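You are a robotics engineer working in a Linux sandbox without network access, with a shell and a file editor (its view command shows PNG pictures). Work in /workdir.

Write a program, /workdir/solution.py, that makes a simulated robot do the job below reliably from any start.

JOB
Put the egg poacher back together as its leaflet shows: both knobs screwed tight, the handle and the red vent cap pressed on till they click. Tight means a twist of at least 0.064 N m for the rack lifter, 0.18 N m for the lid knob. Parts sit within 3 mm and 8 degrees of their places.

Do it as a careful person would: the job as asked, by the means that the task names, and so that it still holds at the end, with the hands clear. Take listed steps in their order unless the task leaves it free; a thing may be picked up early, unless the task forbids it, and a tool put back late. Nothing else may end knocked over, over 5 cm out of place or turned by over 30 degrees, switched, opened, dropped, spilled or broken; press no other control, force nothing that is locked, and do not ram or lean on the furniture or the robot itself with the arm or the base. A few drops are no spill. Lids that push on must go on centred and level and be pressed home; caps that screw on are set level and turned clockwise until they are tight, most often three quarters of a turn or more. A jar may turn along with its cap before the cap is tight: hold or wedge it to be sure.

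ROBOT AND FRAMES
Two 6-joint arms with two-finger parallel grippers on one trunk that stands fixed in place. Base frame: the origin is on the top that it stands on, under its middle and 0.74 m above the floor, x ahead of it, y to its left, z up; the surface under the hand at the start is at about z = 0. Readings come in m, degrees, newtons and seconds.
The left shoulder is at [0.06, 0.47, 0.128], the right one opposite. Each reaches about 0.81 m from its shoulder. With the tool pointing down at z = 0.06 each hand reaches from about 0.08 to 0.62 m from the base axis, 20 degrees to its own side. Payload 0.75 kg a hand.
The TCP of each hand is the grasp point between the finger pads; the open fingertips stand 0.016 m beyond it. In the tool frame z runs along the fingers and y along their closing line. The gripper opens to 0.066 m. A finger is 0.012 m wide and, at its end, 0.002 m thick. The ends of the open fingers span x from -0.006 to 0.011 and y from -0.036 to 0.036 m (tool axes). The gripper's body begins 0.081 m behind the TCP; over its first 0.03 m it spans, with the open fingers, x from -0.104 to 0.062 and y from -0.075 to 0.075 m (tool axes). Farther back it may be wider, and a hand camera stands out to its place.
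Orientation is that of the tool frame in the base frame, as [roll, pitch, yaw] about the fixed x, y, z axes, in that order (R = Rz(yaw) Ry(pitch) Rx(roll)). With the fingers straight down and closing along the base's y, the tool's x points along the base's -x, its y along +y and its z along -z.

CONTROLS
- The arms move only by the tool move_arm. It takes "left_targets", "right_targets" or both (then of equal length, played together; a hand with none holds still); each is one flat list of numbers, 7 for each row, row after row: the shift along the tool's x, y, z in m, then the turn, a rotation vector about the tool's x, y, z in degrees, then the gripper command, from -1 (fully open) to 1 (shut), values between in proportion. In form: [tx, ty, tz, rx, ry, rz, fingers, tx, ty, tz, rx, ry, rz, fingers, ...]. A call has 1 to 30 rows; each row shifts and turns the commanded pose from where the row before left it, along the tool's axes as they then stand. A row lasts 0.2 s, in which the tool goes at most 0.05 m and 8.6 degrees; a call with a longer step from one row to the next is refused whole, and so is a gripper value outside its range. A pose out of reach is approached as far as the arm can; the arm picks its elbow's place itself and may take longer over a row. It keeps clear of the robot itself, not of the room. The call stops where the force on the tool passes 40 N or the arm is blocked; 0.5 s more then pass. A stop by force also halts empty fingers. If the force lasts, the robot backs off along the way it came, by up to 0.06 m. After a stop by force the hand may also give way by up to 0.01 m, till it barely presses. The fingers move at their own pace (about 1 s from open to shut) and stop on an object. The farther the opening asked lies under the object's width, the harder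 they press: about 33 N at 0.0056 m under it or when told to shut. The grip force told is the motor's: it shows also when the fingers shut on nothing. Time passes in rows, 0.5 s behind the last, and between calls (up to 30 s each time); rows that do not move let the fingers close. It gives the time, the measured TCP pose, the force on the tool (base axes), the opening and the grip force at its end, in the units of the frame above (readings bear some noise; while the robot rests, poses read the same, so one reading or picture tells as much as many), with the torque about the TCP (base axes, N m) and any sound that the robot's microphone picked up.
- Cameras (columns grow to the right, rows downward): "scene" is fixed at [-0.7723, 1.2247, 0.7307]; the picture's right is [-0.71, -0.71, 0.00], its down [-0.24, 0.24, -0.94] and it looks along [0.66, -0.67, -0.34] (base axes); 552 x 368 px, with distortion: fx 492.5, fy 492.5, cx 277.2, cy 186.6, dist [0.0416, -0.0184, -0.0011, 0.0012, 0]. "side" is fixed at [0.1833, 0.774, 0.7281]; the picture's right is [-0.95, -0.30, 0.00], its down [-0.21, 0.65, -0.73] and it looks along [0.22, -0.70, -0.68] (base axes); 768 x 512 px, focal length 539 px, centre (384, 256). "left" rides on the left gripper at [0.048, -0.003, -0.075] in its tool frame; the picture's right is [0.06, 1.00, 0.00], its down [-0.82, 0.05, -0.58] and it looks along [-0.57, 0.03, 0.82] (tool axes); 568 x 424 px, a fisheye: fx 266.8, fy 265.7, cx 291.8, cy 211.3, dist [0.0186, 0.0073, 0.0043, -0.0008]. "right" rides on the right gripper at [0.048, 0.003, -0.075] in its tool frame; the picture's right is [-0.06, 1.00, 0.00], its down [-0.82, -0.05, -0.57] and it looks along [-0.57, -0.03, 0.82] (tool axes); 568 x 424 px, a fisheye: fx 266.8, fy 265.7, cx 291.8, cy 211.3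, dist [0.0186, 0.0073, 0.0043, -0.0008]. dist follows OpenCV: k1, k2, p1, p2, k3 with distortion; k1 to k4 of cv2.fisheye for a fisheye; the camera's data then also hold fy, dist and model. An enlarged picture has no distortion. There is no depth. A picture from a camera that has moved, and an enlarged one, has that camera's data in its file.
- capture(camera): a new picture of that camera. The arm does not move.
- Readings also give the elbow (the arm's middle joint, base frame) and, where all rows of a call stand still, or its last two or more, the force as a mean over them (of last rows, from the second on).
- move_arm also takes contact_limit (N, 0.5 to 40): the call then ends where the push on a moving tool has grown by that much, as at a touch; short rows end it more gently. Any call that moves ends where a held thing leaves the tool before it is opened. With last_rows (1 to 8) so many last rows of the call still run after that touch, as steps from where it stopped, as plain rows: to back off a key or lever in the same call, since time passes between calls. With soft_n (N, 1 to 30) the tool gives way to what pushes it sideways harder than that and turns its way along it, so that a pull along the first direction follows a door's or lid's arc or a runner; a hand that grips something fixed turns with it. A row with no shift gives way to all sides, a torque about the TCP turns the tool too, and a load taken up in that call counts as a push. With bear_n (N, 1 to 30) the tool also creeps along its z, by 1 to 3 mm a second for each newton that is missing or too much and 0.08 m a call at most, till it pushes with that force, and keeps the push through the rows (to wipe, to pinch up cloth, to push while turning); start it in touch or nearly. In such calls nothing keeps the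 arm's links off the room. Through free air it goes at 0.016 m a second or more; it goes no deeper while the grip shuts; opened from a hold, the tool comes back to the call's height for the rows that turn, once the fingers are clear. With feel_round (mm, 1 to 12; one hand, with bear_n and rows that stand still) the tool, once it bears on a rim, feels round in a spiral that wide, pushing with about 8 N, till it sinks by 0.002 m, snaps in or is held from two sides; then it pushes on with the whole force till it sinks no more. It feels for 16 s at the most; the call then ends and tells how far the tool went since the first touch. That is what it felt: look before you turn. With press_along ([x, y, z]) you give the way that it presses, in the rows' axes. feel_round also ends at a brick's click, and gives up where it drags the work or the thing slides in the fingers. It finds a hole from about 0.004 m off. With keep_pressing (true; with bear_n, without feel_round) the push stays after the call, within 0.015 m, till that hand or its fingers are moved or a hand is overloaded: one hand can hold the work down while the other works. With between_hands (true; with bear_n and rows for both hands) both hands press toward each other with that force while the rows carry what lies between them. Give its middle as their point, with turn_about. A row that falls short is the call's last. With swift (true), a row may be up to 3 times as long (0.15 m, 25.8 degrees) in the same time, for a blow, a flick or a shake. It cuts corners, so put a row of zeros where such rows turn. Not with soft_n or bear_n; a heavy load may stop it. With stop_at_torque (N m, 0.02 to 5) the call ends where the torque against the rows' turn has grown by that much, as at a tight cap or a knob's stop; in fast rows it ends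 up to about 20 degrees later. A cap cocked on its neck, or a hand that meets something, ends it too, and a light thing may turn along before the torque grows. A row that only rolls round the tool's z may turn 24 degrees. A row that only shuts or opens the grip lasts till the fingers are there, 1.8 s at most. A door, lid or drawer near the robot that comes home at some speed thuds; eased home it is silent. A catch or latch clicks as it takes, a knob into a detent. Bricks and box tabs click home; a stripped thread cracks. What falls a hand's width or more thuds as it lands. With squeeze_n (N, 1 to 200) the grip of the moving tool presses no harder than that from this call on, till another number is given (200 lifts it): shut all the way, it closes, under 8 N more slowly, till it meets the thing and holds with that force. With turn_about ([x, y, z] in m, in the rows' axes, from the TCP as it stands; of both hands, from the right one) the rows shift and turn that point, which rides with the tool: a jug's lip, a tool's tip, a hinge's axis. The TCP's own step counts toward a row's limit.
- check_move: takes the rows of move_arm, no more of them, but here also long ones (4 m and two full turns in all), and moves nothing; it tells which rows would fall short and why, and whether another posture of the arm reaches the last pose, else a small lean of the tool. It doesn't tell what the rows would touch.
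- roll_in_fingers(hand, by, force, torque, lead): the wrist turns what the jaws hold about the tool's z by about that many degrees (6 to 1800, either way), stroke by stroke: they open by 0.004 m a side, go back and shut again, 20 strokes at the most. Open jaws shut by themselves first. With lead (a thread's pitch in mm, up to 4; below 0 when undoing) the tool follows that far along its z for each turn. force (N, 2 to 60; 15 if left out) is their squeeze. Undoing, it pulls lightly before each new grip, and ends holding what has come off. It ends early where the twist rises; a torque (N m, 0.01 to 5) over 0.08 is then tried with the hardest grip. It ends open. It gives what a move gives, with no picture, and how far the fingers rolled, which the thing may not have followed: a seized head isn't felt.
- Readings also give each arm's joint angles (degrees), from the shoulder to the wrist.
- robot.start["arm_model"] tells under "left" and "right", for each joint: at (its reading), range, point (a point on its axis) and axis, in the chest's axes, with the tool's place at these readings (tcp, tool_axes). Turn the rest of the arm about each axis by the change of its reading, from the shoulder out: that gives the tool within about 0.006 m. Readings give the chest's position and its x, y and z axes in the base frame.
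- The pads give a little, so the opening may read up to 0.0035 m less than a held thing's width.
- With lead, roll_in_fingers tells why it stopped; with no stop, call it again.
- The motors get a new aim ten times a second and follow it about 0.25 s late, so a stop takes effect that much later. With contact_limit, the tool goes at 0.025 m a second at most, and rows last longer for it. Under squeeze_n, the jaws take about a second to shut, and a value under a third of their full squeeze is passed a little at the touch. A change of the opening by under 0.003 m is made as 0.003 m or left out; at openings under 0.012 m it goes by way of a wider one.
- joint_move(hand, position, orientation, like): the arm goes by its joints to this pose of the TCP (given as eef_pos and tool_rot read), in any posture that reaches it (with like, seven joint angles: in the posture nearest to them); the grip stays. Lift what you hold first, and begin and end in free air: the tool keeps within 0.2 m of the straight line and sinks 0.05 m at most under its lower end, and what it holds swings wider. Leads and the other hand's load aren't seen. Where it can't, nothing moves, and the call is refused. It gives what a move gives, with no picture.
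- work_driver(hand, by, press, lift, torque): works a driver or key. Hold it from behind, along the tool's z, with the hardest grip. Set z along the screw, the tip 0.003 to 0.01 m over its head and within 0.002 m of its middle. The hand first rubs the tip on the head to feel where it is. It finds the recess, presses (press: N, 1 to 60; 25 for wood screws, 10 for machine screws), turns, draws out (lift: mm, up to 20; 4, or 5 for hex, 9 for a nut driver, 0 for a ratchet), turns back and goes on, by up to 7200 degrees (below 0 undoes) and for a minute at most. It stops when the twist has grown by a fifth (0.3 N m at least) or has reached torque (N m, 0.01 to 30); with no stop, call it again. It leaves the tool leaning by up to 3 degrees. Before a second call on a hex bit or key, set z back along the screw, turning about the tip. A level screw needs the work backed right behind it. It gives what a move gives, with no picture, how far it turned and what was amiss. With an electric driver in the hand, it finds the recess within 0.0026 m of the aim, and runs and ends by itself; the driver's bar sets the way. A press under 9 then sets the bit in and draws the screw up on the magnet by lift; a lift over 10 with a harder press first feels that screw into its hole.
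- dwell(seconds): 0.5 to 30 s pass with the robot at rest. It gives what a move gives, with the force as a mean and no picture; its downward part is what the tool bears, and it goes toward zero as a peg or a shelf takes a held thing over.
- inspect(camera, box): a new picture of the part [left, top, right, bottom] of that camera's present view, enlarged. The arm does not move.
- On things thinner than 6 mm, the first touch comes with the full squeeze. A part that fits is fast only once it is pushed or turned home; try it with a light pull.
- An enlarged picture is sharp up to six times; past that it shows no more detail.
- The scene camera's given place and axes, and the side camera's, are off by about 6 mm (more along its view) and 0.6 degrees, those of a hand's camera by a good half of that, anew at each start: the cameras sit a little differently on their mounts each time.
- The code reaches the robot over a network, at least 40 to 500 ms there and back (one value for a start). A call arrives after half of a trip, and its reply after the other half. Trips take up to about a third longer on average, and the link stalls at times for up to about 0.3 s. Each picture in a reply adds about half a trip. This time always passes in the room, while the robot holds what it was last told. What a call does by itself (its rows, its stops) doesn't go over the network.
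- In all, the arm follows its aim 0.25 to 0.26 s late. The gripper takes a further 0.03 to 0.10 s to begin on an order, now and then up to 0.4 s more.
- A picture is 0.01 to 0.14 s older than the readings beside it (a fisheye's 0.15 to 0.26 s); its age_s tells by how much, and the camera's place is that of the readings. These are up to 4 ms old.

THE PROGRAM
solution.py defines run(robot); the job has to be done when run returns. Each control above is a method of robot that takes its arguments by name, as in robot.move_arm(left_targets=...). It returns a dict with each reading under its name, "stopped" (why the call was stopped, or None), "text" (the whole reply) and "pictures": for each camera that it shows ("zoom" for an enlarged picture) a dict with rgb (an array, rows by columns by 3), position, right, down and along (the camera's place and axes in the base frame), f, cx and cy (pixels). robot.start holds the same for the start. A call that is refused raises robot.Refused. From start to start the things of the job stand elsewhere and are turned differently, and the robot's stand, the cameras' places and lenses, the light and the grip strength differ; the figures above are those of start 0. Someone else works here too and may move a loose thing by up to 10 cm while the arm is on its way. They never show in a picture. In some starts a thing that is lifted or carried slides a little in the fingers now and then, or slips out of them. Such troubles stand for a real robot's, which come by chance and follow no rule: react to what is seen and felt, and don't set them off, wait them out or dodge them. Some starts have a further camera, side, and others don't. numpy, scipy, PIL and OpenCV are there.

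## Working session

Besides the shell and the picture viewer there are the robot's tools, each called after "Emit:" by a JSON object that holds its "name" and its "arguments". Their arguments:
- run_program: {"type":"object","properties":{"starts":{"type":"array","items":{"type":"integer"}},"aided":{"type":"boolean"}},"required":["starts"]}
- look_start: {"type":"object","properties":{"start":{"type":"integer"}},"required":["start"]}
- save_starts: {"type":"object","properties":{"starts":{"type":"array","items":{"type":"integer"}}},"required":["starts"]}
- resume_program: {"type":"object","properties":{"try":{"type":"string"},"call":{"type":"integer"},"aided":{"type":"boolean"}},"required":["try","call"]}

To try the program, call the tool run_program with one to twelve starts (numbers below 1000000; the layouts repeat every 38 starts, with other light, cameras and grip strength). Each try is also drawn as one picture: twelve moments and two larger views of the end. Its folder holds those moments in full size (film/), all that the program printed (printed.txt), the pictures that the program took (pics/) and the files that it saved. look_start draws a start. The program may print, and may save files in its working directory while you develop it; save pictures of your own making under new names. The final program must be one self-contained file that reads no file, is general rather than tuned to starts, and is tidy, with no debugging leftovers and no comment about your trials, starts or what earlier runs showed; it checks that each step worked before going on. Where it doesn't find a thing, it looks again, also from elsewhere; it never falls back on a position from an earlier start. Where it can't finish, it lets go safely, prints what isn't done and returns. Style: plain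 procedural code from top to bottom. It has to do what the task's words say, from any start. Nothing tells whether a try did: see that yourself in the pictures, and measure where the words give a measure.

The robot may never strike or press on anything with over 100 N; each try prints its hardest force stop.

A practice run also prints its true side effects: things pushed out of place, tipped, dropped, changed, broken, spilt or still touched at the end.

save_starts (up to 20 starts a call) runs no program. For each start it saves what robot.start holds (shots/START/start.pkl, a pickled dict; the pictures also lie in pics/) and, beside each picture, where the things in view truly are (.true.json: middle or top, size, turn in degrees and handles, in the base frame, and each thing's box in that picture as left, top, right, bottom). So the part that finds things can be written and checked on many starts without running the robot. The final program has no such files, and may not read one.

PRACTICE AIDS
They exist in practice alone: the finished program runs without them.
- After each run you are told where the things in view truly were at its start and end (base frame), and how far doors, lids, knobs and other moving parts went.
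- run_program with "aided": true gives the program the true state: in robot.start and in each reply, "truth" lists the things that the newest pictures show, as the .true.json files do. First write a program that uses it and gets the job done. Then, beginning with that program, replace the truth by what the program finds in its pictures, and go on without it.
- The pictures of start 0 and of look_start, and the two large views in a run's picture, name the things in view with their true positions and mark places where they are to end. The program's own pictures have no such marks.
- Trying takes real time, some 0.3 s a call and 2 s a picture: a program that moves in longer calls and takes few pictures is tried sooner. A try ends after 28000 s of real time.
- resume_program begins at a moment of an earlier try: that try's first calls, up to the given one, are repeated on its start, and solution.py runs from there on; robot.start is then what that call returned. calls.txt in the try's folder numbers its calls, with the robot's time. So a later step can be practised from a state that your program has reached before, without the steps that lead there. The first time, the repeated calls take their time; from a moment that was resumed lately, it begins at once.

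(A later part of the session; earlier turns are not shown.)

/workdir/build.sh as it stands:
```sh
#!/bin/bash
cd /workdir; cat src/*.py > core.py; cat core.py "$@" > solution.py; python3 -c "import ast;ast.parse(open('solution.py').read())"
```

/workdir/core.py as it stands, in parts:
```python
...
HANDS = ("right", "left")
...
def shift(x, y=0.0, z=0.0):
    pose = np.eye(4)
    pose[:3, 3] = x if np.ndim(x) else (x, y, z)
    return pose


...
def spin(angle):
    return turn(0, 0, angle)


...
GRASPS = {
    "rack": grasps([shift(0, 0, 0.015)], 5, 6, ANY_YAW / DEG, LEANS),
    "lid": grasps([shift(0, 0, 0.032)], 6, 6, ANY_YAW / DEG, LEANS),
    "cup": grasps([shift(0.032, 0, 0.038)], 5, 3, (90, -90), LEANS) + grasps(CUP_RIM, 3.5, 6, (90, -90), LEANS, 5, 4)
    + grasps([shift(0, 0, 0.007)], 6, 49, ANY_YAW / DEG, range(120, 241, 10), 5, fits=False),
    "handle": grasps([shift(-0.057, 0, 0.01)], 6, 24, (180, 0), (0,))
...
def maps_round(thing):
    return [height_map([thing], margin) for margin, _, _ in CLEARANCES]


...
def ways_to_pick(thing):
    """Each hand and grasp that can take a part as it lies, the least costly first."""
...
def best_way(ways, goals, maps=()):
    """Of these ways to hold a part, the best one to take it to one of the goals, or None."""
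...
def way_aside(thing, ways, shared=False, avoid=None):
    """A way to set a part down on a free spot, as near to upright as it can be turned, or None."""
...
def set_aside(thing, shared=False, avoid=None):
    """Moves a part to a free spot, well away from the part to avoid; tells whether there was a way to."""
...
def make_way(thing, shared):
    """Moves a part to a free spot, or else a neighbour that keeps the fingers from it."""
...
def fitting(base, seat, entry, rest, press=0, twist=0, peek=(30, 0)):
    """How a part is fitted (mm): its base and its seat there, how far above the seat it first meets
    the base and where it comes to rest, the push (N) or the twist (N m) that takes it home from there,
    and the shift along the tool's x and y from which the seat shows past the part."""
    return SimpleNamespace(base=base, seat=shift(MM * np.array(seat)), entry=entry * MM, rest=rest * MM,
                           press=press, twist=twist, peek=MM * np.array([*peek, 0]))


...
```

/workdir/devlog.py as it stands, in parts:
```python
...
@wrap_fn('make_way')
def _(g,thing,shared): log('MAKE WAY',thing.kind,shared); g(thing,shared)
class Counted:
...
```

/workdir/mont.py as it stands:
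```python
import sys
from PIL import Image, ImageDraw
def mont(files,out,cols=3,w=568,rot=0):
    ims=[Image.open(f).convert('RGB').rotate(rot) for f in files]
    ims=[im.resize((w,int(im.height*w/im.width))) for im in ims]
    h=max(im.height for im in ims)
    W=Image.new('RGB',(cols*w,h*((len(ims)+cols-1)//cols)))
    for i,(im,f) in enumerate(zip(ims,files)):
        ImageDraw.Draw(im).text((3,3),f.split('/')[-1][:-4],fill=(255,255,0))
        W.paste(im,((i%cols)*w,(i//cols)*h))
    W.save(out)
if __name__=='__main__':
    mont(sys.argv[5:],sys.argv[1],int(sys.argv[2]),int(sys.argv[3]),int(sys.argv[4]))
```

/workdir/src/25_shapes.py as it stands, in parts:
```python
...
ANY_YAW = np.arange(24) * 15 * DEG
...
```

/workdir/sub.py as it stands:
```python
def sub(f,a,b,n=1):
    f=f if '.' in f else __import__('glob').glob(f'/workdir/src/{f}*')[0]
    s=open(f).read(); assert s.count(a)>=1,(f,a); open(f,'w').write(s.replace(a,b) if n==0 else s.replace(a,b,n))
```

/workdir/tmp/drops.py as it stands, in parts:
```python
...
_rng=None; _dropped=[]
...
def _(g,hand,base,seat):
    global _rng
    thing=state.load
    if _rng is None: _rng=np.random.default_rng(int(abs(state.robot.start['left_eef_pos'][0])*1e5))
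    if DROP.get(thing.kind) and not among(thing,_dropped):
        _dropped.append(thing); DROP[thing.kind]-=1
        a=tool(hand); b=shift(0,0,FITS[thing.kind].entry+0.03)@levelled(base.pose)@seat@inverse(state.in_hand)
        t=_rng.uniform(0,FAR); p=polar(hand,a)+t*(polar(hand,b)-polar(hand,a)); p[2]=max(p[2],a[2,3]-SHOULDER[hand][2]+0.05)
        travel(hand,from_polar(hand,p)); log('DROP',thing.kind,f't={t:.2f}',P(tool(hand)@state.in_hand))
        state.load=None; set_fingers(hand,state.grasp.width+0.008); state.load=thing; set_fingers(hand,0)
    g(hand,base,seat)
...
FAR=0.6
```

```bash
cd /workdir && (./py tmp/mc.py $(seq 28 2 335) > tmp/mc0.txt 2>&1 &  ./py tmp/mc.py $(seq 29 2 335) > tmp/mc1.txt 2>&1; wait); cat tmp/mc0.txt tmp/mc1.txt | wc -l; sort -n tmp/mc0.txt tmp/mc1.txt | grep -E "FAIL|!|cost|Error" | cut -c1-700
```

```text
308
41 13 FAIL fitting the knob could not be done 3s ['moved cup [207.45 190.9   12.  ]', 'moved lid [434.44 251.71  12.  ]', 'moved knob [479.09 -62.78  12.  ]', "!trouble the knob can't be taken as it lies", "!trouble the knob can't be taken as it lies", "!trouble the knob can't be taken as it lies", "!trouble the knob can't be taken as it lies", "!trouble the knob can't be taken as it lies"]
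79 23 FAIL fitting the lifter could not be done 2s ['moved cup [230.05 -23.8   12.  ]', 'moved cup [291.59 142.71  12.  ]', 'moved cup [234.15 423.23  12.  ]', 'moved lifter [ 351.12 -134.21   12.  ]', "!trouble the lifter can't be taken as it lies", "!trouble the lifter can't be taken as it lies", "!trouble the lifter can't be taken as it lies", "!trouble the lifter can't be taken as it lies", "!trouble the lifter can't be taken as it lies"]
86 2 ok 2s ['cap cost 22 gap 0.008']
116 4 FAIL fitting the knob could not be done 2s ['moved rack [ 348.38 -283.07   12.  ]', 'moved handle [ 447.67 -328.33   12.  ]', 'moved guard [ 229.21 -110.47   12.  ]', 'moved knob [503.66 -54.86  12.  ]', "!trouble the knob can't be taken as it lies", "!trouble the knob can't be taken as it lies", "!trouble the knob can't be taken as it lies", "!trouble the knob can't be taken as it lies", "!trouble the knob can't be taken as it lies"]
142 2 FAIL fitting the knob could not be done 3s ['moved rack [ 311.71 -338.46   12.  ]', 'moved cup [206.29 285.35  12.  ]', 'moved lifter [ 273.9 -217.    12. ]', 'moved cap [432.31 387.92  12.  ]', 'moved guard [ 237.05 -139.06   12.  ]', 'moved knob [498.16 -55.79  12.  ]', "!trouble the knob can't be taken as it lies", "!trouble the knob can't be taken as it lies", "!trouble the knob can't be taken as it lies", "!trouble the knob can't be taken as it lies", "!trouble the knob can't be taken as it lies"]
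172 4 FAIL fitting the knob could not be done 2s ['moved rack [ 327.19 -353.56   12.  ]', 'moved handle [ 509.33 -302.46   12.  ]', 'moved cup [97.96 89.93  0.  ]', 'moved cup [272.35  76.92  12.  ]', 'moved lid [322.61 276.93  12.  ]', 'moved guard [149.74 -69.83   0.  ]', 'moved knob [489.46 -69.3   12.  ]', "!trouble the knob can't be taken as it lies", "!trouble the knob can't be taken as it lies", "!trouble the knob can't be taken as it lies", "!trouble the knob can't be taken as it lies", "!trouble the knob can't be taken as it lies"]
194 26 ok 2s ['cap cost 22 gap 0.014']
231 7 FAIL fitting the lifter could not be done 3s ['moved handle [ 482.06 -160.86   12.  ]', 'moved cup [281.01 114.62  12.  ]', 'moved cup [216.49 281.42  12.  ]', 'moved lifter [ 333.56 -121.6    12.  ]', "!trouble the lifter can't be taken as it lies", "!trouble the lifter can't be taken as it lies", "!trouble the lifter can't be taken as it lies", "!trouble the lifter can't be taken as it lies", "!trouble the lifter can't be taken as it lies"]
258 6 FAIL fitting the handle could not be done 3s ['moved rack [ 308.26 -290.43   12.  ]', 'moved handle [ 460.77 -199.81   12.  ]', 'aside handle', 'aside handle', 'aside handle', 'aside handle', 'aside handle', 'aside handle', 'aside handle', 'aside handle', 'aside handle', 'aside handle', 'aside handle', 'aside handle']
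263 11 ok 2s ['aside knob', 'cap cost 21 gap 0.008']
314 6 FAIL fitting the handle could not be done 3s ['moved handle [ 474.68 -217.29   12.  ]', 'aside handle', 'aside handle', 'aside handle', 'aside handle', 'aside handle', 'aside handle', 'aside handle', 'aside handle', 'aside handle', 'aside handle', 'aside handle', 'aside handle']
331 23 ok 2s ['cap cost 22 gap 0.008']
```

```bash
cd /workdir && ./py - <<'EOF'
from sub import sub
sub('50','''def free_spots(thing, shared, avoid):''','''def ways_to_seat(kind, goals):
    """The best few hands and grasps that can hold such a part at one of the goals."""
    ways = [best_way([SimpleNamespace(cost=grasp.cost, hand=hand, grasp=grasp)], goals)
            for grasp in GRASPS[kind] if grasp.fits for hand in HANDS]
    return sorted(filter(None, ways), key=lambda way: way.cost)[:8]


def free_spots(thing, shared, avoid):''')
sub('50','''def way_aside(thing, ways, shared=False, avoid=None):
    """A way to set a part down on a free spot, as near to upright as it can be turned, or None."""
    maps = maps_round(thing)[:2]
    spots = free_spots(thing, shared, avoid)
''','''def way_aside(thing, ways, onward=(), avoid=None):
    """A way to set a part down on a free spot, as near to upright as it can be turned, or None.

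    Once it stands upright there, one of the onward ways has to be able to take it.
    """
    maps = maps_round(thing)[:2]
    spots = free_spots(thing, bool(onward), avoid)
''')
sub('50','''        for spot in spots[:60:3] if fitting else []:
            found = [best_way([way], [shift(spot + [0, 0, rise]) @ spin(yaw) @ pose for yaw in ANY_YAW], maps)
                     for way, pose in fitting[:20]]
''','''        for spot in spots[:120:3] if fitting else []:
            places = [shift(spot + [0, 0, rise]) @ spin(yaw) for yaw in ANY_YAW]
            if onward and tilt == 0:
                places = [place for place in places if best_way(onward, [place], maps)]
            found = [best_way([way], [place @ pose for place in places], maps) for way, pose in fitting[:20]]
''')
sub('60','''def set_aside(thing, shared=False, avoid=None):
    """Moves a part to a free spot, well away from the part to avoid; tells whether there was a way to."""
    way = way_aside(thing, ways_to_pick(thing), shared, avoid)''','''def set_aside(thing, onward=(), avoid=None):
    """Moves a part to a free spot, well away from the part to avoid; tells whether there was a way to."""
    way = way_aside(thing, ways_to_pick(thing), onward, avoid)''')
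sub('60','''def make_way(thing, shared):
    """Moves a part to a free spot, or else a neighbour that keeps the fingers from it."""
    if set_aside(thing, shared):''','''def make_way(thing, onward=()):
    """Moves a part to a free spot, or else a neighbour that keeps the fingers from it."""
    if set_aside(thing, onward):''')
sub('70','''    way = best_way([way for way in ways_to_pick(thing) if way.grasp.fits], [base.pose @ seat for seat in seats])
    if way is None:
        make_way(thing, shared=True)''','''    goals = [base.pose @ seat for seat in seats]
    way = best_way([way for way in ways_to_pick(thing) if way.grasp.fits], goals)
    if way is None:
        make_way(thing, ways_to_seat(thing.kind, goals))''')
sub('70','''make_way(thing, shared=False)''','''make_way(thing)''')
EOF
sed -i "s/def _(g,thing,shared): log('MAKE WAY',thing.kind,shared); g(thing,shared)/def _(g,thing,*a): log('MAKE WAY',thing.kind,len(a)); g(thing,*a)/" devlog.py
./build.sh devlog.py; ./py tmp/mc.py 6 9 258 314 11 25 | cut -c1-400
```

```text
6 6 ok 2s ['aside handle']
9 9 ok 2s ['aside knob', 'aside lifter', 'aside lifter']
258 6 ok 2s ['aside handle']
314 6 ok 2s ['aside handle']
11 11 ok 2s ['aside knob']
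25 25 ok 2s ['aside knob']
```

```bash
cd /workdir && python3 - <<'EOF'
s=open('tmp/drops.py').read()
s=s.replace("t=_rng.uniform(0,FAR)","t=min(_rng.uniform(0,1.35),1)")
open('tmp/drops.py','w').write(s)
EOF
./build.sh devlog.py tmp/drops.py
```

```text
(no output)
```

Emit:
{"name": "run_program", "arguments": {"starts": [15,16,17,19,20,23,24,25], "aided": true}}

```text
start 15: the program ran to its end; ended at 462 s after 325 calls; force stops 0; side effects: none; picture: runs/034_start15/film.png
truly, at the start (base frame, m): poacher pan middle [0.399, -0.004, 0.041], turned -90.0 degrees; poacher rack middle [0.308, -0.296, 0.022], turned -134.0 degrees; poaching cup middle [0.236, 0.363, 0.034], turned -60.0 degrees; poaching cup middle [0.229, 0.21, 0.034], turned -125.0 degrees; poaching cup middle [0.229, 0.108, 0.034], turned -65.0 degrees; poaching cup middle [0.229, 0.006, 0.034], turned -100.0 degrees; poacher lid middle [0.404, 0.247, 0.032], turned -90.0 degrees; finger guard middle [0.105, 0.005, 0.004], turned -147.0 degrees; rack lifter middle [0.211, -0.125, 0.024], turned 41.0 degrees; lid knob middle [0.484, -0.133, 0.027], turned -90.0 degrees; vent cap middle [0.293, 0.439, 0.02], turned 47.0 degrees; poacher handle middle [0.474, -0.264, 0.021], turned -90.0 degrees; poacher board middle [0.344, 0.012, 0.006], turned -90.0 degrees; grease filter leaflet middle [0.644, -0.205, 0.133], turned -90.0 degrees; egg poacher leaflet middle [0.644, 0.235, 0.133], turned -90.0 degrees
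truly, at the end (base frame, m): poacher pan middle [0.399, -0.004, 0.041], turned -90.0 degrees; poacher rack middle [0.399, 0.01, 0.05], turned -90.0 degrees; poaching cup middle [0.236, 0.363, 0.034], turned -60.0 degrees; poaching cup middle [0.112, 0.211, 0.022], turned -75.0 degrees; poaching cup middle [0.229, 0.108, 0.034], turned -65.0 degrees; poaching cup middle [0.229, 0.006, 0.034], turned -100.0 degrees; poacher lid middle [0.404, 0.247, 0.032], turned -90.0 degrees; finger guard middle [0.105, 0.005, 0.004], turned -147.0 degrees; rack lifter middle [0.211, -0.125, 0.024], turned 41.0 degrees; lid knob middle [0.484, -0.133, 0.027], turned -90.0 degrees; vent cap middle [0.293, 0.439, 0.02], turned 47.0 degrees; poacher handle middle [0.474, -0.264, 0.021], turned -90.0 degrees; egg poacher leaflet middle [0.644, 0.235, 0.133], turned -90.0 degrees; grease filter leaflet middle [0.644, -0.205, 0.133], turned -90.0 degrees
fitting the rack: the rack slipped out of the fingers
fitting the rack: the rack can't be taken as it lies
fitting the rack: the rack can't be taken as it lies
fitting the rack: the rack can't be taken as it lies
fitting the rack: the rack can't be taken as it lies
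Stopped: fitting the rack could not be done. Not done: the rack, the handle, the cups, the rack lifter, the lid, the vent cap, the finger guard, the lid knob.

start 16: the program ran to its end; ended at 646 s after 415 calls; force stops 0; side effects: none; picture: runs/034_start16/film.png
truly, at the start (base frame, m): poacher pan middle [0.405, -0.001, 0.041], turned -90.0 degrees; poacher rack middle [0.275, -0.25, 0.022], turned -90.0 degrees; poaching cup middle [0.213, 0.396, 0.034], turned -60.0 degrees; poaching cup middle [0.235, 0.213, 0.034], turned -125.0 degrees; poaching cup middle [0.235, 0.111, 0.034], turned -65.0 degrees; poaching cup middle [0.119, 0.045, 0.022], turned 78.0 degrees; poacher lid middle [0.41, 0.25, 0.032], turned -90.0 degrees; finger guard middle [0.098, -0.048, 0.004], turned -154.0 degrees; rack lifter middle [0.411, -0.319, 0.024], turned -49.0 degrees; lid knob middle [0.427, -0.251, 0.027], turned -156.0 degrees; vent cap middle [0.294, 0.435, 0.02], turned -64.0 degrees; poacher handle middle [0.48, -0.26, 0.021], turned -90.0 degrees; poacher board middle [0.35, 0.015, 0.006], turned -90.0 degrees; egg poacher leaflet middle [0.644, 0.235, 0.133], turned -90.0 degrees; grease filter leaflet middle [0.644, -0.205, 0.133], turned -90.0 degrees
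truly, at the end (base frame, m): poacher pan middle [0.405, -0.001, 0.041], turned -90.0 degrees; poacher rack middle [0.345, -0.132, 0.054], turned -90.0 degrees; poaching cup middle [0.213, 0.396, 0.034], turned -60.0 degrees; poaching cup middle [0.121, 0.212, 0.022], turned -74.0 degrees; poaching cup middle [0.235, 0.111, 0.034], turned -65.0 degrees; poaching cup middle [0.119, 0.045, 0.022], turned 78.0 degrees; poacher lid middle [0.41, 0.25, 0.032], turned -90.0 degrees; finger guard middle [0.098, -0.048, 0.004], turned -154.0 degrees; rack lifter middle [0.411, -0.319, 0.024], turned -49.0 degrees; lid knob middle [0.427, -0.251, 0.027], turned -156.0 degrees; vent cap middle [0.294, 0.435, 0.02], turned -64.0 degrees; poacher handle middle [0.48, -0.26, 0.021], turned -90.0 degrees; egg poacher leaflet middle [0.644, 0.235, 0.133], turned -90.0 degrees; grease filter leaflet middle [0.644, -0.205, 0.133], turned -90.0 degrees; poacher board middle [0.35, 0.015, 0.006], turned -90.0 degrees
fitting the rack: the rack slipped out of the fingers
fitting the rack: the rack can't be taken as it lies
fitting the rack: the rack can't be taken as it lies
fitting the rack: the rack can't be taken as it lies
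fitting the rack: the rack can't be taken as it lies
Stopped: fitting the rack could not be done. Not done: the rack, the handle, the cups, the rack lifter, the lid, the vent cap, the finger guard, the lid knob.

start 17: the program ran to its end; ended at 493 s after 328 calls; force stops 0; side effects: none; picture: runs/034_start17/film.png
truly, at the start (base frame, m): poacher pan middle [0.405, -0.001, 0.041], turned -90.0 degrees; poacher rack middle [0.275, -0.25, 0.022], turned -90.0 degrees; poaching cup middle [0.178, 0.331, 0.034], turned -101.0 degrees; poaching cup middle [0.235, 0.213, 0.034], turned -125.0 degrees; poaching cup middle [0.235, 0.111, 0.034], turned -65.0 degrees; poaching cup middle [0.129, 0.14, 0.022], turned -101.0 degrees; poacher lid middle [0.41, 0.25, 0.032], turned -90.0 degrees; finger guard middle [0.095, 0.044, 0.004], turned -108.0 degrees; rack lifter middle [0.418, -0.197, 0.024], turned 96.0 degrees; lid knob middle [0.49, -0.13, 0.027], turned -90.0 degrees; vent cap middle [0.345, 0.449, 0.02], turned 38.0 degrees; poacher handle middle [0.479, -0.237, 0.021], turned -77.0 degrees; poacher board middle [0.35, 0.015, 0.006], turned -90.0 degrees; egg poacher leaflet middle [0.644, 0.235, 0.133], turned -90.0 degrees; grease filter leaflet middle [0.644, -0.205, 0.133], turned -90.0 degrees
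truly, at the end (base frame, m): poacher pan middle [0.405, -0.001, 0.041], turned -90.0 degrees; poacher rack middle [0.324, -0.166, 0.04], turned -89.0 degrees; poaching cup middle [0.178, 0.331, 0.034], turned -101.0 degrees; poaching cup middle [0.229, -0.009, 0.034], turned -75.0 degrees; poaching cup middle [0.235, 0.111, 0.034], turned -65.0 degrees; poaching cup middle [0.129, 0.14, 0.022], turned -101.0 degrees; poacher lid middle [0.41, 0.25, 0.032], turned -90.0 degrees; finger guard middle [0.095, 0.044, 0.004], turned -108.0 degrees; rack lifter middle [0.418, -0.197, 0.024], turned 96.0 degrees; lid knob middle [0.49, -0.13, 0.027], turned -90.0 degrees; vent cap middle [0.345, 0.449, 0.02], turned 38.0 degrees; poacher handle middle [0.479, -0.237, 0.021], turned -77.0 degrees; egg poacher leaflet middle [0.644, 0.235, 0.133], turned -90.0 degrees; grease filter leaflet middle [0.644, -0.205, 0.133], turned -90.0 degrees
fitting the rack: the rack slipped out of the fingers
fitting the rack: the rack can't be taken as it lies
fitting the rack: the rack can't be taken as it lies
fitting the rack: the rack can't be taken as it lies
fitting the rack: the rack can't be taken as it lies
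Stopped: fitting the rack could not be done. Not done: the rack, the handle, the cups, the rack lifter, the lid, the vent cap, the finger guard, the lid knob.

start 19: the program ran to its end; ended at 541 s after 315 calls; force stops 0; side effects: none; picture: runs/034_start19/film.png
truly, at the start (base frame, m): poacher pan middle [0.409, -0.012, 0.041], turned -90.0 degrees; poacher rack middle [0.279, -0.261, 0.022], turned -90.0 degrees; poaching cup middle [0.179, 0.308, 0.034], turned -155.0 degrees; poaching cup middle [0.239, 0.202, 0.034], turned -125.0 degrees; poaching cup middle [0.239, 0.1, 0.034], turned -65.0 degrees; poaching cup middle [0.239, -0.002, 0.034], turned -100.0 degrees; poacher lid middle [0.414, 0.239, 0.032], turned -90.0 degrees; finger guard middle [0.103, 0.093, 0.004], turned -160.0 degrees; rack lifter middle [0.242, -0.123, 0.024], turned -78.0 degrees; lid knob middle [0.426, -0.241, 0.027], turned 96.0 degrees; vent cap middle [0.312, 0.439, 0.02], turned 46.0 degrees; poacher handle middle [0.484, -0.271, 0.021], turned -90.0 degrees; poacher board middle [0.354, 0.004, 0.006], turned -90.0 degrees; grease filter leaflet middle [0.644, -0.205, 0.133], turned -90.0 degrees; egg poacher leaflet middle [0.644, 0.235, 0.133], turned -90.0 degrees
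truly, at the end (base frame, m): poacher pan middle [0.409, -0.012, 0.041], turned -90.0 degrees; poacher rack middle [0.339, -0.167, 0.051], turned -89.0 degrees; poaching cup middle [0.179, 0.308, 0.034], turned -155.0 degrees; poaching cup middle [0.122, 0.196, 0.022], turned -59.0 degrees; poaching cup middle [0.289, 0.109, 0.034], turned -67.0 degrees; poaching cup middle [0.239, -0.002, 0.034], turned -100.0 degrees; poacher lid middle [0.414, 0.239, 0.032], turned -90.0 degrees; finger guard middle [0.103, 0.093, 0.004], turned -160.0 degrees; rack lifter middle [0.242, -0.123, 0.024], turned -78.0 degrees; lid knob middle [0.426, -0.241, 0.027], turned 96.0 degrees; vent cap middle [0.312, 0.439, 0.02], turned 46.0 degrees; poacher handle middle [0.484, -0.271, 0.021], turned -90.0 degrees; egg poacher leaflet middle [0.644, 0.235, 0.133], turned -90.0 degrees; grease filter leaflet middle [0.644, -0.205, 0.133], turned -90.0 degrees
fitting the rack: the rack slipped out of the fingers
fitting the rack: the rack can't be taken as it lies
fitting the rack: the rack can't be taken as it lies
fitting the rack: the rack can't be taken as it lies
fitting the rack: the rack can't be taken as it lies
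Stopped: fitting the rack could not be done. Not done: the rack, the handle, the cups, the rack lifter, the lid, the vent cap, the finger guard, the lid knob.

start 20: the program ran to its end; ended at 4851 s after 3164 calls; force stops 0; side effects: none; picture: runs/034_start20/film.png
truly, at the start (base frame, m): poacher pan middle [0.405, -0.001, 0.041], turned -90.0 degrees; poacher rack middle [0.275, -0.25, 0.022], turned -90.0 degrees; poaching cup middle [0.203, 0.381, 0.034], turned -23.0 degrees; poaching cup middle [0.211, 0.246, 0.034], turned 130.0 degrees; poaching cup middle [0.235, 0.111, 0.034], turned -65.0 degrees; poaching cup middle [0.235, 0.009, 0.034], turned -100.0 degrees; poacher lid middle [0.41, 0.25, 0.032], turned -90.0 degrees; finger guard middle [0.104, 0.046, 0.004], turned -8.0 degrees; rack lifter middle [0.454, -0.27, 0.024], turned -106.0 degrees; lid knob middle [0.42, -0.165, 0.027], turned -67.0 degrees; vent cap middle [0.401, 0.386, 0.02], turned -55.0 degrees; poacher handle middle [0.406, -0.296, 0.021], turned -96.0 degrees; poacher board middle [0.35, 0.015, 0.006], turned -90.0 degrees; grease filter leaflet middle [0.644, -0.205, 0.133], turned -90.0 degrees; egg poacher leaflet middle [0.644, 0.235, 0.133], turned -90.0 degrees
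truly, at the end (base frame, m): poacher pan middle [0.376, -0.047, 0.041], turned -93.0 degrees; poacher rack middle [0.378, -0.029, 0.05], turned -95.0 degrees; poaching cup middle [0.345, 0.009, 0.047], turned 39.0 degrees; poaching cup middle [0.415, 0.002, 0.047], turned -49.0 degrees; poaching cup middle [0.338, -0.061, 0.047], turned 130.0 degrees; poaching cup middle [0.411, -0.068, 0.047], turned -140.0 degrees; poacher lid middle [0.378, -0.03, 0.084], turned -98.0 degrees; finger guard middle [0.378, -0.03, 0.09], turned -136.0 degrees; rack lifter middle [0.378, -0.029, 0.061], turned -110.0 degrees; lid knob middle [0.378, -0.03, 0.108], turned 126.0 degrees; vent cap middle [0.473, -0.147, 0.019], turned -109.0 degrees; poacher handle middle [0.366, -0.209, 0.044], turned -93.0 degrees; egg poacher leaflet middle [0.644, 0.235, 0.133], turned -90.0 degrees; grease filter leaflet middle [0.644, -0.205, 0.133], turned -90.0 degrees; poacher board middle [0.35, 0.015, 0.006], turned -90.0 degrees
fitting the rack: the rack slipped out of the fingers
fitting the handle: the handle slipped out of the fingers
fitting the handle: the handle is no longer where it was
fitting the handle: the handle was not found
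fitting the handle: the handle was not found
fitting the handle: the handle was not found
fitting the cup: the cup slipped out of the fingers
fitting the cup: the cup is no longer where it was
fitting the cup: the cup slipped out of the fingers
fitting the cup: the cup slipped out of the fingers
fitting the cup: the cup is no longer where it was
fitting the cup: the cup is no longer where it was
fitting the cup: the cup slipped out of the fingers
fitting the lifter: the lifter slipped out of the fingers
fitting the lid: the lid slipped out of the fingers
fitting the cap: the cap slipped out of the fingers
fitting the cap: the cap can't be taken as it lies
fitting the cap: the cap can't be taken as it lies
fitting the cap: the cap can't be taken as it lies
fitting the cap: the cap can't be taken as it lies
fitting the guard: the guard slipped out of the fingers
fitting the knob: the knob slipped out of the fingers
fitting the knob: the knob is no longer where it was
The egg poacher is put together.

start 23: the program ran to its end; ended at 3897 s after 2895 calls; force stops 0; side effects: none; picture: runs/034_start23/film.png
truly, at the start (base frame, m): poacher pan middle [0.405, -0.001, 0.041], turned -90.0 degrees; poacher rack middle [0.288, -0.314, 0.022], turned -65.0 degrees; poaching cup middle [0.188, 0.355, 0.034], turned -40.0 degrees; poaching cup middle [0.161, 0.225, 0.029], turned 37.0 degrees; poaching cup middle [0.235, 0.111, 0.034], turned -65.0 degrees; poaching cup middle [0.235, 0.009, 0.034], turned -100.0 degrees; poacher lid middle [0.41, 0.25, 0.032], turned -90.0 degrees; finger guard middle [0.131, -0.069, 0.004], turned -154.0 degrees; rack lifter middle [0.281, -0.143, 0.024], turned 161.0 degrees; lid knob middle [0.49,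 -0.13, 0.027], turned -90.0 degrees; vent cap middle [0.319, 0.41, 0.02], turned 159.0 degrees; poacher handle middle [0.48, -0.261, 0.021], turned -90.0 degrees; poacher board middle [0.35, 0.015, 0.006], turned -90.0 degrees; egg poacher leaflet middle [0.644, 0.235, 0.133], turned -90.0 degrees; grease filter leaflet middle [0.644, -0.205, 0.133], turned -90.0 degrees
truly, at the end (base frame, m): poacher pan middle [0.37, -0.043, 0.041], turned -93.0 degrees; poacher rack middle [0.369, -0.025, 0.05], turned -92.0 degrees; poaching cup middle [0.334, 0.012, 0.047], turned 46.0 degrees; poaching cup middle [0.28, 0.118, 0.034], turned -57.0 degrees; poaching cup middle [0.335, -0.061, 0.047], turned 148.0 degrees; poaching cup middle [0.405, 0.01, 0.047], turned -91.0 degrees; poacher lid middle [0.41, 0.25, 0.032], turned -90.0 degrees; finger guard middle [0.131, -0.069, 0.004], turned -154.0 degrees; rack lifter middle [0.328, -0.065, 0.044], turned 63.0 degrees; lid knob middle [0.49, -0.13, 0.027], turned -90.0 degrees; vent cap middle [0.319, 0.41, 0.02], turned 159.0 degrees; poacher handle middle [0.362, -0.205, 0.044], turned -93.0 degrees; egg poacher leaflet middle [0.644, 0.235, 0.133], turned -90.0 degrees; grease filter leaflet middle [0.644, -0.205, 0.133], turned -90.0 degrees
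fitting the rack: the rack slipped out of the fingers
fitting the handle: the handle slipped out of the fingers
fitting the handle: the handle was not found
fitting the handle: the handle was not found
fitting the handle: the handle was not found
fitting the handle: the handle was not found
fitting the cup: the cup slipped out of the fingers
fitting the cup: the rack is no longer where it was
fitting the cup: the cup is no longer where it was
fitting the cup: the cup is no longer where it was
fitting the cup: the cup is no longer where it was
fitting the cup: the cup slipped out of the fingers
fitting the cup: the cup is no longer where it was
fitting the cup: the cup is no longer where it was
fitting the cup: the cup is no longer where it was
fitting the cup: the cup is no longer where it was
fitting the cup: the cup slipped out of the fingers
fitting the cup: the cup did not go onto the rack
fitting the cup: the cup did not go onto the rack
fitting the cup: the cup did not go onto the rack
fitting the cup: the cup did not go onto the rack
fitting the cup: the cup slipped out of the fingers
fitting the lifter: the lifter slipped out of the fingers
fitting the lifter: the lifter was not found
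fitting the lifter: the lifter was not found
fitting the lifter: the lifter was not found
fitting the lifter: the lifter was not found
Stopped: fitting the lifter could not be done. Not done: the rack lifter, the lid, the vent cap, the finger guard, the lid knob.

start 24: the program ran to its end; ended at 604 s after 378 calls; force stops 0; side effects: none; picture: runs/034_start24/film.png
truly, at the start (base frame, m): poacher pan middle [0.405, -0.051, 0.041], turned -90.0 degrees; poacher rack middle [0.304, -0.374, 0.022], turned -133.0 degrees; poaching cup middle [0.207, 0.302, 0.034], turned 103.0 degrees; poaching cup middle [0.287, 0.424, 0.028], turned -152.0 degrees; poaching cup middle [0.235, 0.061, 0.034], turned -65.0 degrees; poaching cup middle [0.235, -0.041, 0.034], turned -100.0 degrees; poacher lid middle [0.41, 0.2, 0.032], turned -90.0 degrees; finger guard middle [0.108, -0.087, 0.004], turned 114.0 degrees; rack lifter middle [0.265, -0.16, 0.024], turned -90.0 degrees; lid knob middle [0.49, -0.18, 0.027], turned -90.0 degrees; vent cap middle [0.38, 0.346, 0.02], turned -25.0 degrees; poacher handle middle [0.48, -0.31, 0.021], turned -90.0 degrees; poacher board middle [0.35, -0.035, 0.006], turned -90.0 degrees; egg poacher leaflet middle [0.644, 0.185, 0.133], turned -90.0 degrees; grease filter leaflet middle [0.644, -0.255, 0.133], turned -90.0 degrees
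truly, at the end (base frame, m): poacher pan middle [0.405, -0.051, 0.041], turned -90.0 degrees; poacher rack middle [0.408, -0.109, 0.077], turned -98.0 degrees; poaching cup middle [0.207, 0.302, 0.034], turned 103.0 degrees; poaching cup middle [0.287, 0.424, 0.028], turned -152.0 degrees; poaching cup middle [0.235, 0.061, 0.034], turned -65.0 degrees; poaching cup middle [0.235, -0.041, 0.034], turned -100.0 degrees; poacher lid middle [0.41, 0.2, 0.032], turned -90.0 degrees; finger guard middle [0.108, -0.087, 0.004], turned 114.0 degrees; rack lifter middle [0.265, -0.16, 0.024], turned -90.0 degrees; lid knob middle [0.49, -0.18, 0.027], turned -90.0 degrees; vent cap middle [0.383, 0.375, 0.02], turned -25.0 degrees; poacher handle middle [0.48, -0.31, 0.021], turned -90.0 degrees; grease filter leaflet middle [0.644, -0.255, 0.133], turned -90.0 degrees; egg poacher leaflet middle [0.644, 0.185, 0.133], turned -90.0 degrees; poacher board middle [0.35, -0.035, 0.006], turned -90.0 degrees
fitting the rack: the rack slipped out of the fingers
fitting the rack: the rack can't be taken as it lies
fitting the rack: the rack can't be taken as it lies
fitting the rack: the rack can't be taken as it lies
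fitting the rack: the rack can't be taken as it lies
Stopped: fitting the rack could not be done. Not done: the rack, the handle, the cups, the rack lifter, the lid, the vent cap, the finger guard, the lid knob.

start 25: the program ran to its end; ended at 588 s after 434 calls; force stops 0; side effects: none; picture: runs/034_start25/film.png
truly, at the start (base frame, m): poacher pan middle [0.405, -0.051, 0.041], turned -90.0 degrees; poacher rack middle [0.275, -0.3, 0.022], turned -90.0 degrees; poaching cup middle [0.181, 0.305, 0.034], turned 123.0 degrees; poaching cup middle [0.235, 0.163, 0.034], turned -125.0 degrees; poaching cup middle [0.235, 0.061, 0.034], turned -65.0 degrees; poaching cup middle [0.123, 0.007, 0.022], turned -84.0 degrees; poacher lid middle [0.41, 0.2, 0.032], turned -90.0 degrees; finger guard middle [0.095, 0.115, 0.004], turned 101.0 degrees; rack lifter middle [0.205, -0.18, 0.024], turned 1.0 degrees; lid knob middle [0.413, -0.235, 0.027], turned 161.0 degrees; vent cap middle [0.359, 0.348, 0.02], turned -75.0 degrees; poacher handle middle [0.457, -0.392, 0.021], turned -143.0 degrees; poacher board middle [0.35, -0.035, 0.006], turned -90.0 degrees; egg poacher leaflet middle [0.644, 0.185, 0.133], turned -90.0 degrees; grease filter leaflet middle [0.644, -0.255, 0.133], turned -90.0 degrees
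truly, at the end (base frame, m): poacher pan middle [0.405, -0.051, 0.041], turned -90.0 degrees; poacher rack middle [0.335, -0.214, 0.046], turned -90.0 degrees; poaching cup middle [0.181, 0.305, 0.034], turned 123.0 degrees; poaching cup middle [0.116, 0.197, 0.022], turned -76.0 degrees; poaching cup middle [0.235, 0.061, 0.034], turned -65.0 degrees; poaching cup middle [0.123, 0.007, 0.022], turned -84.0 degrees; poacher lid middle [0.41, 0.2, 0.032], turned -90.0 degrees; finger guard middle [0.095, 0.115, 0.004], turned 101.0 degrees; rack lifter middle [0.205, -0.18, 0.024], turned 1.0 degrees; lid knob middle [0.413, -0.235, 0.027], turned 161.0 degrees; vent cap middle [0.353, 0.375, 0.02], turned -48.0 degrees; poacher handle middle [0.457, -0.392, 0.021], turned -143.0 degrees; grease filter leaflet middle [0.644, -0.255, 0.133], turned -90.0 degrees; egg poacher leaflet middle [0.644, 0.185, 0.133], turned -90.0 degrees; poacher board middle [0.35, -0.035, 0.006], turned -90.0 degrees; tealight warmer leaflet middle [0.619, 0.755, 0.133], turned -90.0 degrees
fitting the rack: the rack slipped out of the fingers
fitting the rack: the rack can't be taken as it lies
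fitting the rack: the rack can't be taken as it lies
fitting the rack: the rack can't be taken as it lies
fitting the rack: the rack can't be taken as it lies
Stopped: fitting the rack could not be done. Not done: the rack, the handle, the cups, the rack lifter, the lid, the vent cap, the finger guard, the lid knob.
```

```bash
cd /workdir && for s in 15 16 17 19 24 25; do echo "-- $s"; grep -A8 "DROP" runs/034_start$s/log.txt | grep -v "call " | head -7| cut -c1-200; done; python3 mont.py tmp/a.png 3 450 0 $(for s in 15 16 17 19 24 25; do ls runs/034_start$s/*exam_rack.jpg | tail -1; done)
```

```text
-- 15
[141] DROP rack t=1.00 [397.3  16.3 104.5] tilt[0.3 0. ] yaw90.0
[144] TROUBLE the rack slipped out of the fingers [397.   15.8 130.5] tilt[16.3 -9. ] yaw60.6v F[-7.3, -9.3, -1.4] T[0.16, -0.2, 0.02] w0.0 
[157] #9 exam pan True 0.89 key 0.77 [-0.1 -0.1  0.3] -> [396.1  12.6  14.2] tilt[-0.  -0.1] yaw-90.0 true[  3 -17  -2] t0
[169] #11 exam rack False  key None [0. 0. 0.] -> [396.7  16.   16. ] tilt[0. 0.] yaw90.2 true[ 2 -6 24] t0
[185] #14 SEEK rack [(0.91, [383.0, 249.0, 12.0]), (0.76, [251.0, 147.0, 12.0]), (0.53, [79.0, -68.0, 12.0])]
[258] #17 SEEK rack [(1.35, [389.0, 246.0, 11.0]), (0.91, [421.0, 251.0, 11.0]), (0.72, [391.0, 24.0, 12.0])]
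[269] #19 exam rack True 0.89 key 0.0 [ 8.4  4.8 -0.4] -> [396.9 250.7  10.4] tilt[0. 0.] yaw-0.3 true[   2 -241   30] t0
-- 16
[146] DROP rack t=0.47 [ 347.2 -132.1   97.6] tilt[ 0.3 -0. ] yaw88.9
[149] TROUBLE the rack slipped out of the fingers [ 345. -134.  122.] tilt[ 14. -14.] yaw44.2v F[0.3, 1.1, 2.9] T[-0.16, 0.21, 0.0] w0.0 
[163] #9 exam pan True 0.71 key 0.61 [-0.1 -0.1 -0.1] -> [405.7   9.6  13.2] tilt[-0.1 -0. ] yaw-90.7 true[ -1 -11  -1] t0
[173] #11 exam rack False  key None [0. 0. 0.] -> [ 346. -133.   12.] tilt[0. 0.] yaw88.8 true[-1  1 32] t20
[192] #14 SEEK rack [(1.13, [415.0, 239.0, 12.0]), (0.66, [392.0, -9.0, 12.0]), (0.61, [339.0, -135.0, 12.0])]
[203] #16 exam rack False  key None [0. 0. 0.] -> [ 339.3 -135.3   12. ] tilt[-0.1 -0. ] yaw0.1 true[ 6  3 33] t20
[214] #18 exam rack False  key None [0. 0. 0.] -> [392.   -8.7  12. ] tilt[ 0.1 -0.1] yaw-0.0 true[ -47 -123   33] t20
-- 17
[144] DROP rack t=0.35 [ 331.3 -165.2   86.6] tilt[-0.4  0.2] yaw89.7
[146] TROUBLE the rack slipped out of the fingers [ 330.4 -166.2  113.5] tilt[ 13.2 -13.7] yaw44.7v F[1.4, 0.4, 0.9] T[-0.03, 0.08, -0.02] w0.0 
[160] #9 exam pan True 0.81 key 0.66 [ 0.3  0.3 -0.2] -> [407.8  11.   13.4] tilt[-0.1 -0.2] yaw-90.4 true[ -3 -12  -1] t0
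[171] #11 exam rack False  key None [0. 0. 0.] -> [ 331.5 -165.4   12. ] tilt[0. 0.] yaw89.8 true[-7 -1 18] t11
[189] #14 SEEK rack [(0.75, [323.0, -165.0, 11.0]), (0.75, [378.0, 3.0, 12.0]), (0.63, [83.0, -273.0, 12.0])]
[202] #16 exam rack False  key None [0. 0. 0.] -> [ 323.4 -164.8   11.5] tilt[-0.1  0.1] yaw0.1 true[ 1 -1 19] t11
[277] #19 SEEK rack [(1.29, [402.0, 242.0, 11.0]), (0.84, [401.0, 16.0, 10.0]), (0.83, [328.0, -169.0, 13.0])]
-- 19
[158] DROP rack t=0.38 [ 343.5 -164.8   96.5] tilt[ 0.4 -0.5] yaw0.1
[162] TROUBLE the rack slipped out of the fingers [ 343.5 -165.5  122.8] tilt[ 14.2 -13.8] yaw45.0v F[2.8, 4.3, 2.5] T[-0.31, 0.21, 0.0] w0.0 
[180] #9 exam pan True 0.75 key 0.42 [ 0.2  0.3 -0. ] -> [411.4   3.2  13.6] tilt[-0.1  0. ] yaw-89.7 true[ -2 -15  -2] t0
[191] #11 exam rack False  key None [0. 0. 0.] -> [ 343.7 -164.8   12. ] tilt[0. 0.] yaw-0.0 true[-5 -2 29] t19
[210] #14 SEEK rack [(0.64, [261.0, 45.0, 12.0]), (0.63, [380.0, -350.0, 12.0]), (0.59, [445.0, -342.0, 11.0])]
[298] #17 SEEK rack [(1.32, [410.0, 238.0, 13.0]), (0.86, [418.0, 9.0, 9.0]), (0.77, [449.0, 231.0, 11.0])]
[310] #19 exam rack True 0.48 key 0.19 [0.3 2.3 1.6] -> [409.8 240.5  14.4] tilt[-5.1  0.9] yaw25.4 true[ -71 -408   27] t19
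-- 24
[151] DROP rack t=0.81 [ 410.1 -103.7   97.8] tilt[0.3 0. ] yaw82.7
[154] TROUBLE the rack slipped out of the fingers [ 411.1 -103.8  120.9] tilt[ 8.4 -5.3] yaw52.8v F[2.7, 4.5, 4.9] T[-0.32, 0.25, 0.02] w0.0 
[170] #9 exam pan True 0.67 key 0.42 [ 0.1 -0.2 -0.2] -> [405.8 -32.1  13.9] tilt[-0.1  0.3] yaw-89.3 true[ -1 -19  -2] t0
[182] #11 exam rack False  key None [0. 0. 0.] -> [ 410.3 -104.1   16.8] tilt[0. 0.] yaw82.6 true[-2 -5 51] t7
[204] #14 SEEK rack [(1.03, [396.0, 196.0, 13.0]), (0.59, [86.0, -148.0, 12.0]), (0.58, [417.0, -68.0, 13.0])]
[284] #17 SEEK rack [(1.32, [402.0, 199.0, 14.0]), (0.74, [438.0, 215.0, 12.0]), (0.74, [414.0, -41.0, 12.0])]
[296] #19 exam rack True 0.52 key 0.28 [-0.3 -2.8  3.1] -> [401.2 196.3  16.7] tilt[3.9 0.1] yaw23.3 true[   7 -305   51] t7
-- 25
[130] DROP rack t=0.38 [ 337.  -206.5   96.9] tilt[ 0.4 -0.5] yaw0.1
[133] TROUBLE the rack slipped out of the fingers [ 338.1 -205.5  123.8] tilt[ 6.5 -6.8] yaw45.4v F[3.0, 2.1, 2.1] T[-0.18, 0.31, 0.03] w0.0 
[146] #9 exam pan True 0.77 key 0.56 [-0.1  0.3 -0.1] -> [401.  -33.7  13.2] tilt[-0.1  0. ] yaw-89.7 true[  4 -17  -1] t0
[155] #11 exam rack False  key None [0. 0. 0.] -> [ 337.4 -206.4   12. ] tilt[0. 0.] yaw0.1 true[-2 -8 24] t16
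[172] #14 SEEK rack [(0.75, [333.0, -216.0, 12.0]), (0.58, [85.0, 44.0, 12.0]), (0.54, [264.0, -382.0, 13.0])]
[184] #16 exam rack False  key None [0. 0. 0.] -> [ 333.2 -216.4   11.6] tilt[-0.  -0.1] yaw-0.1 true[ 2  2 25] t16
[254] #19 SEEK rack [(1.21, [393.0, 197.0, 12.0]), (0.89, [424.0, 211.0, 10.0]), (0.81, [388.0, -30.0, 11.0])]
```

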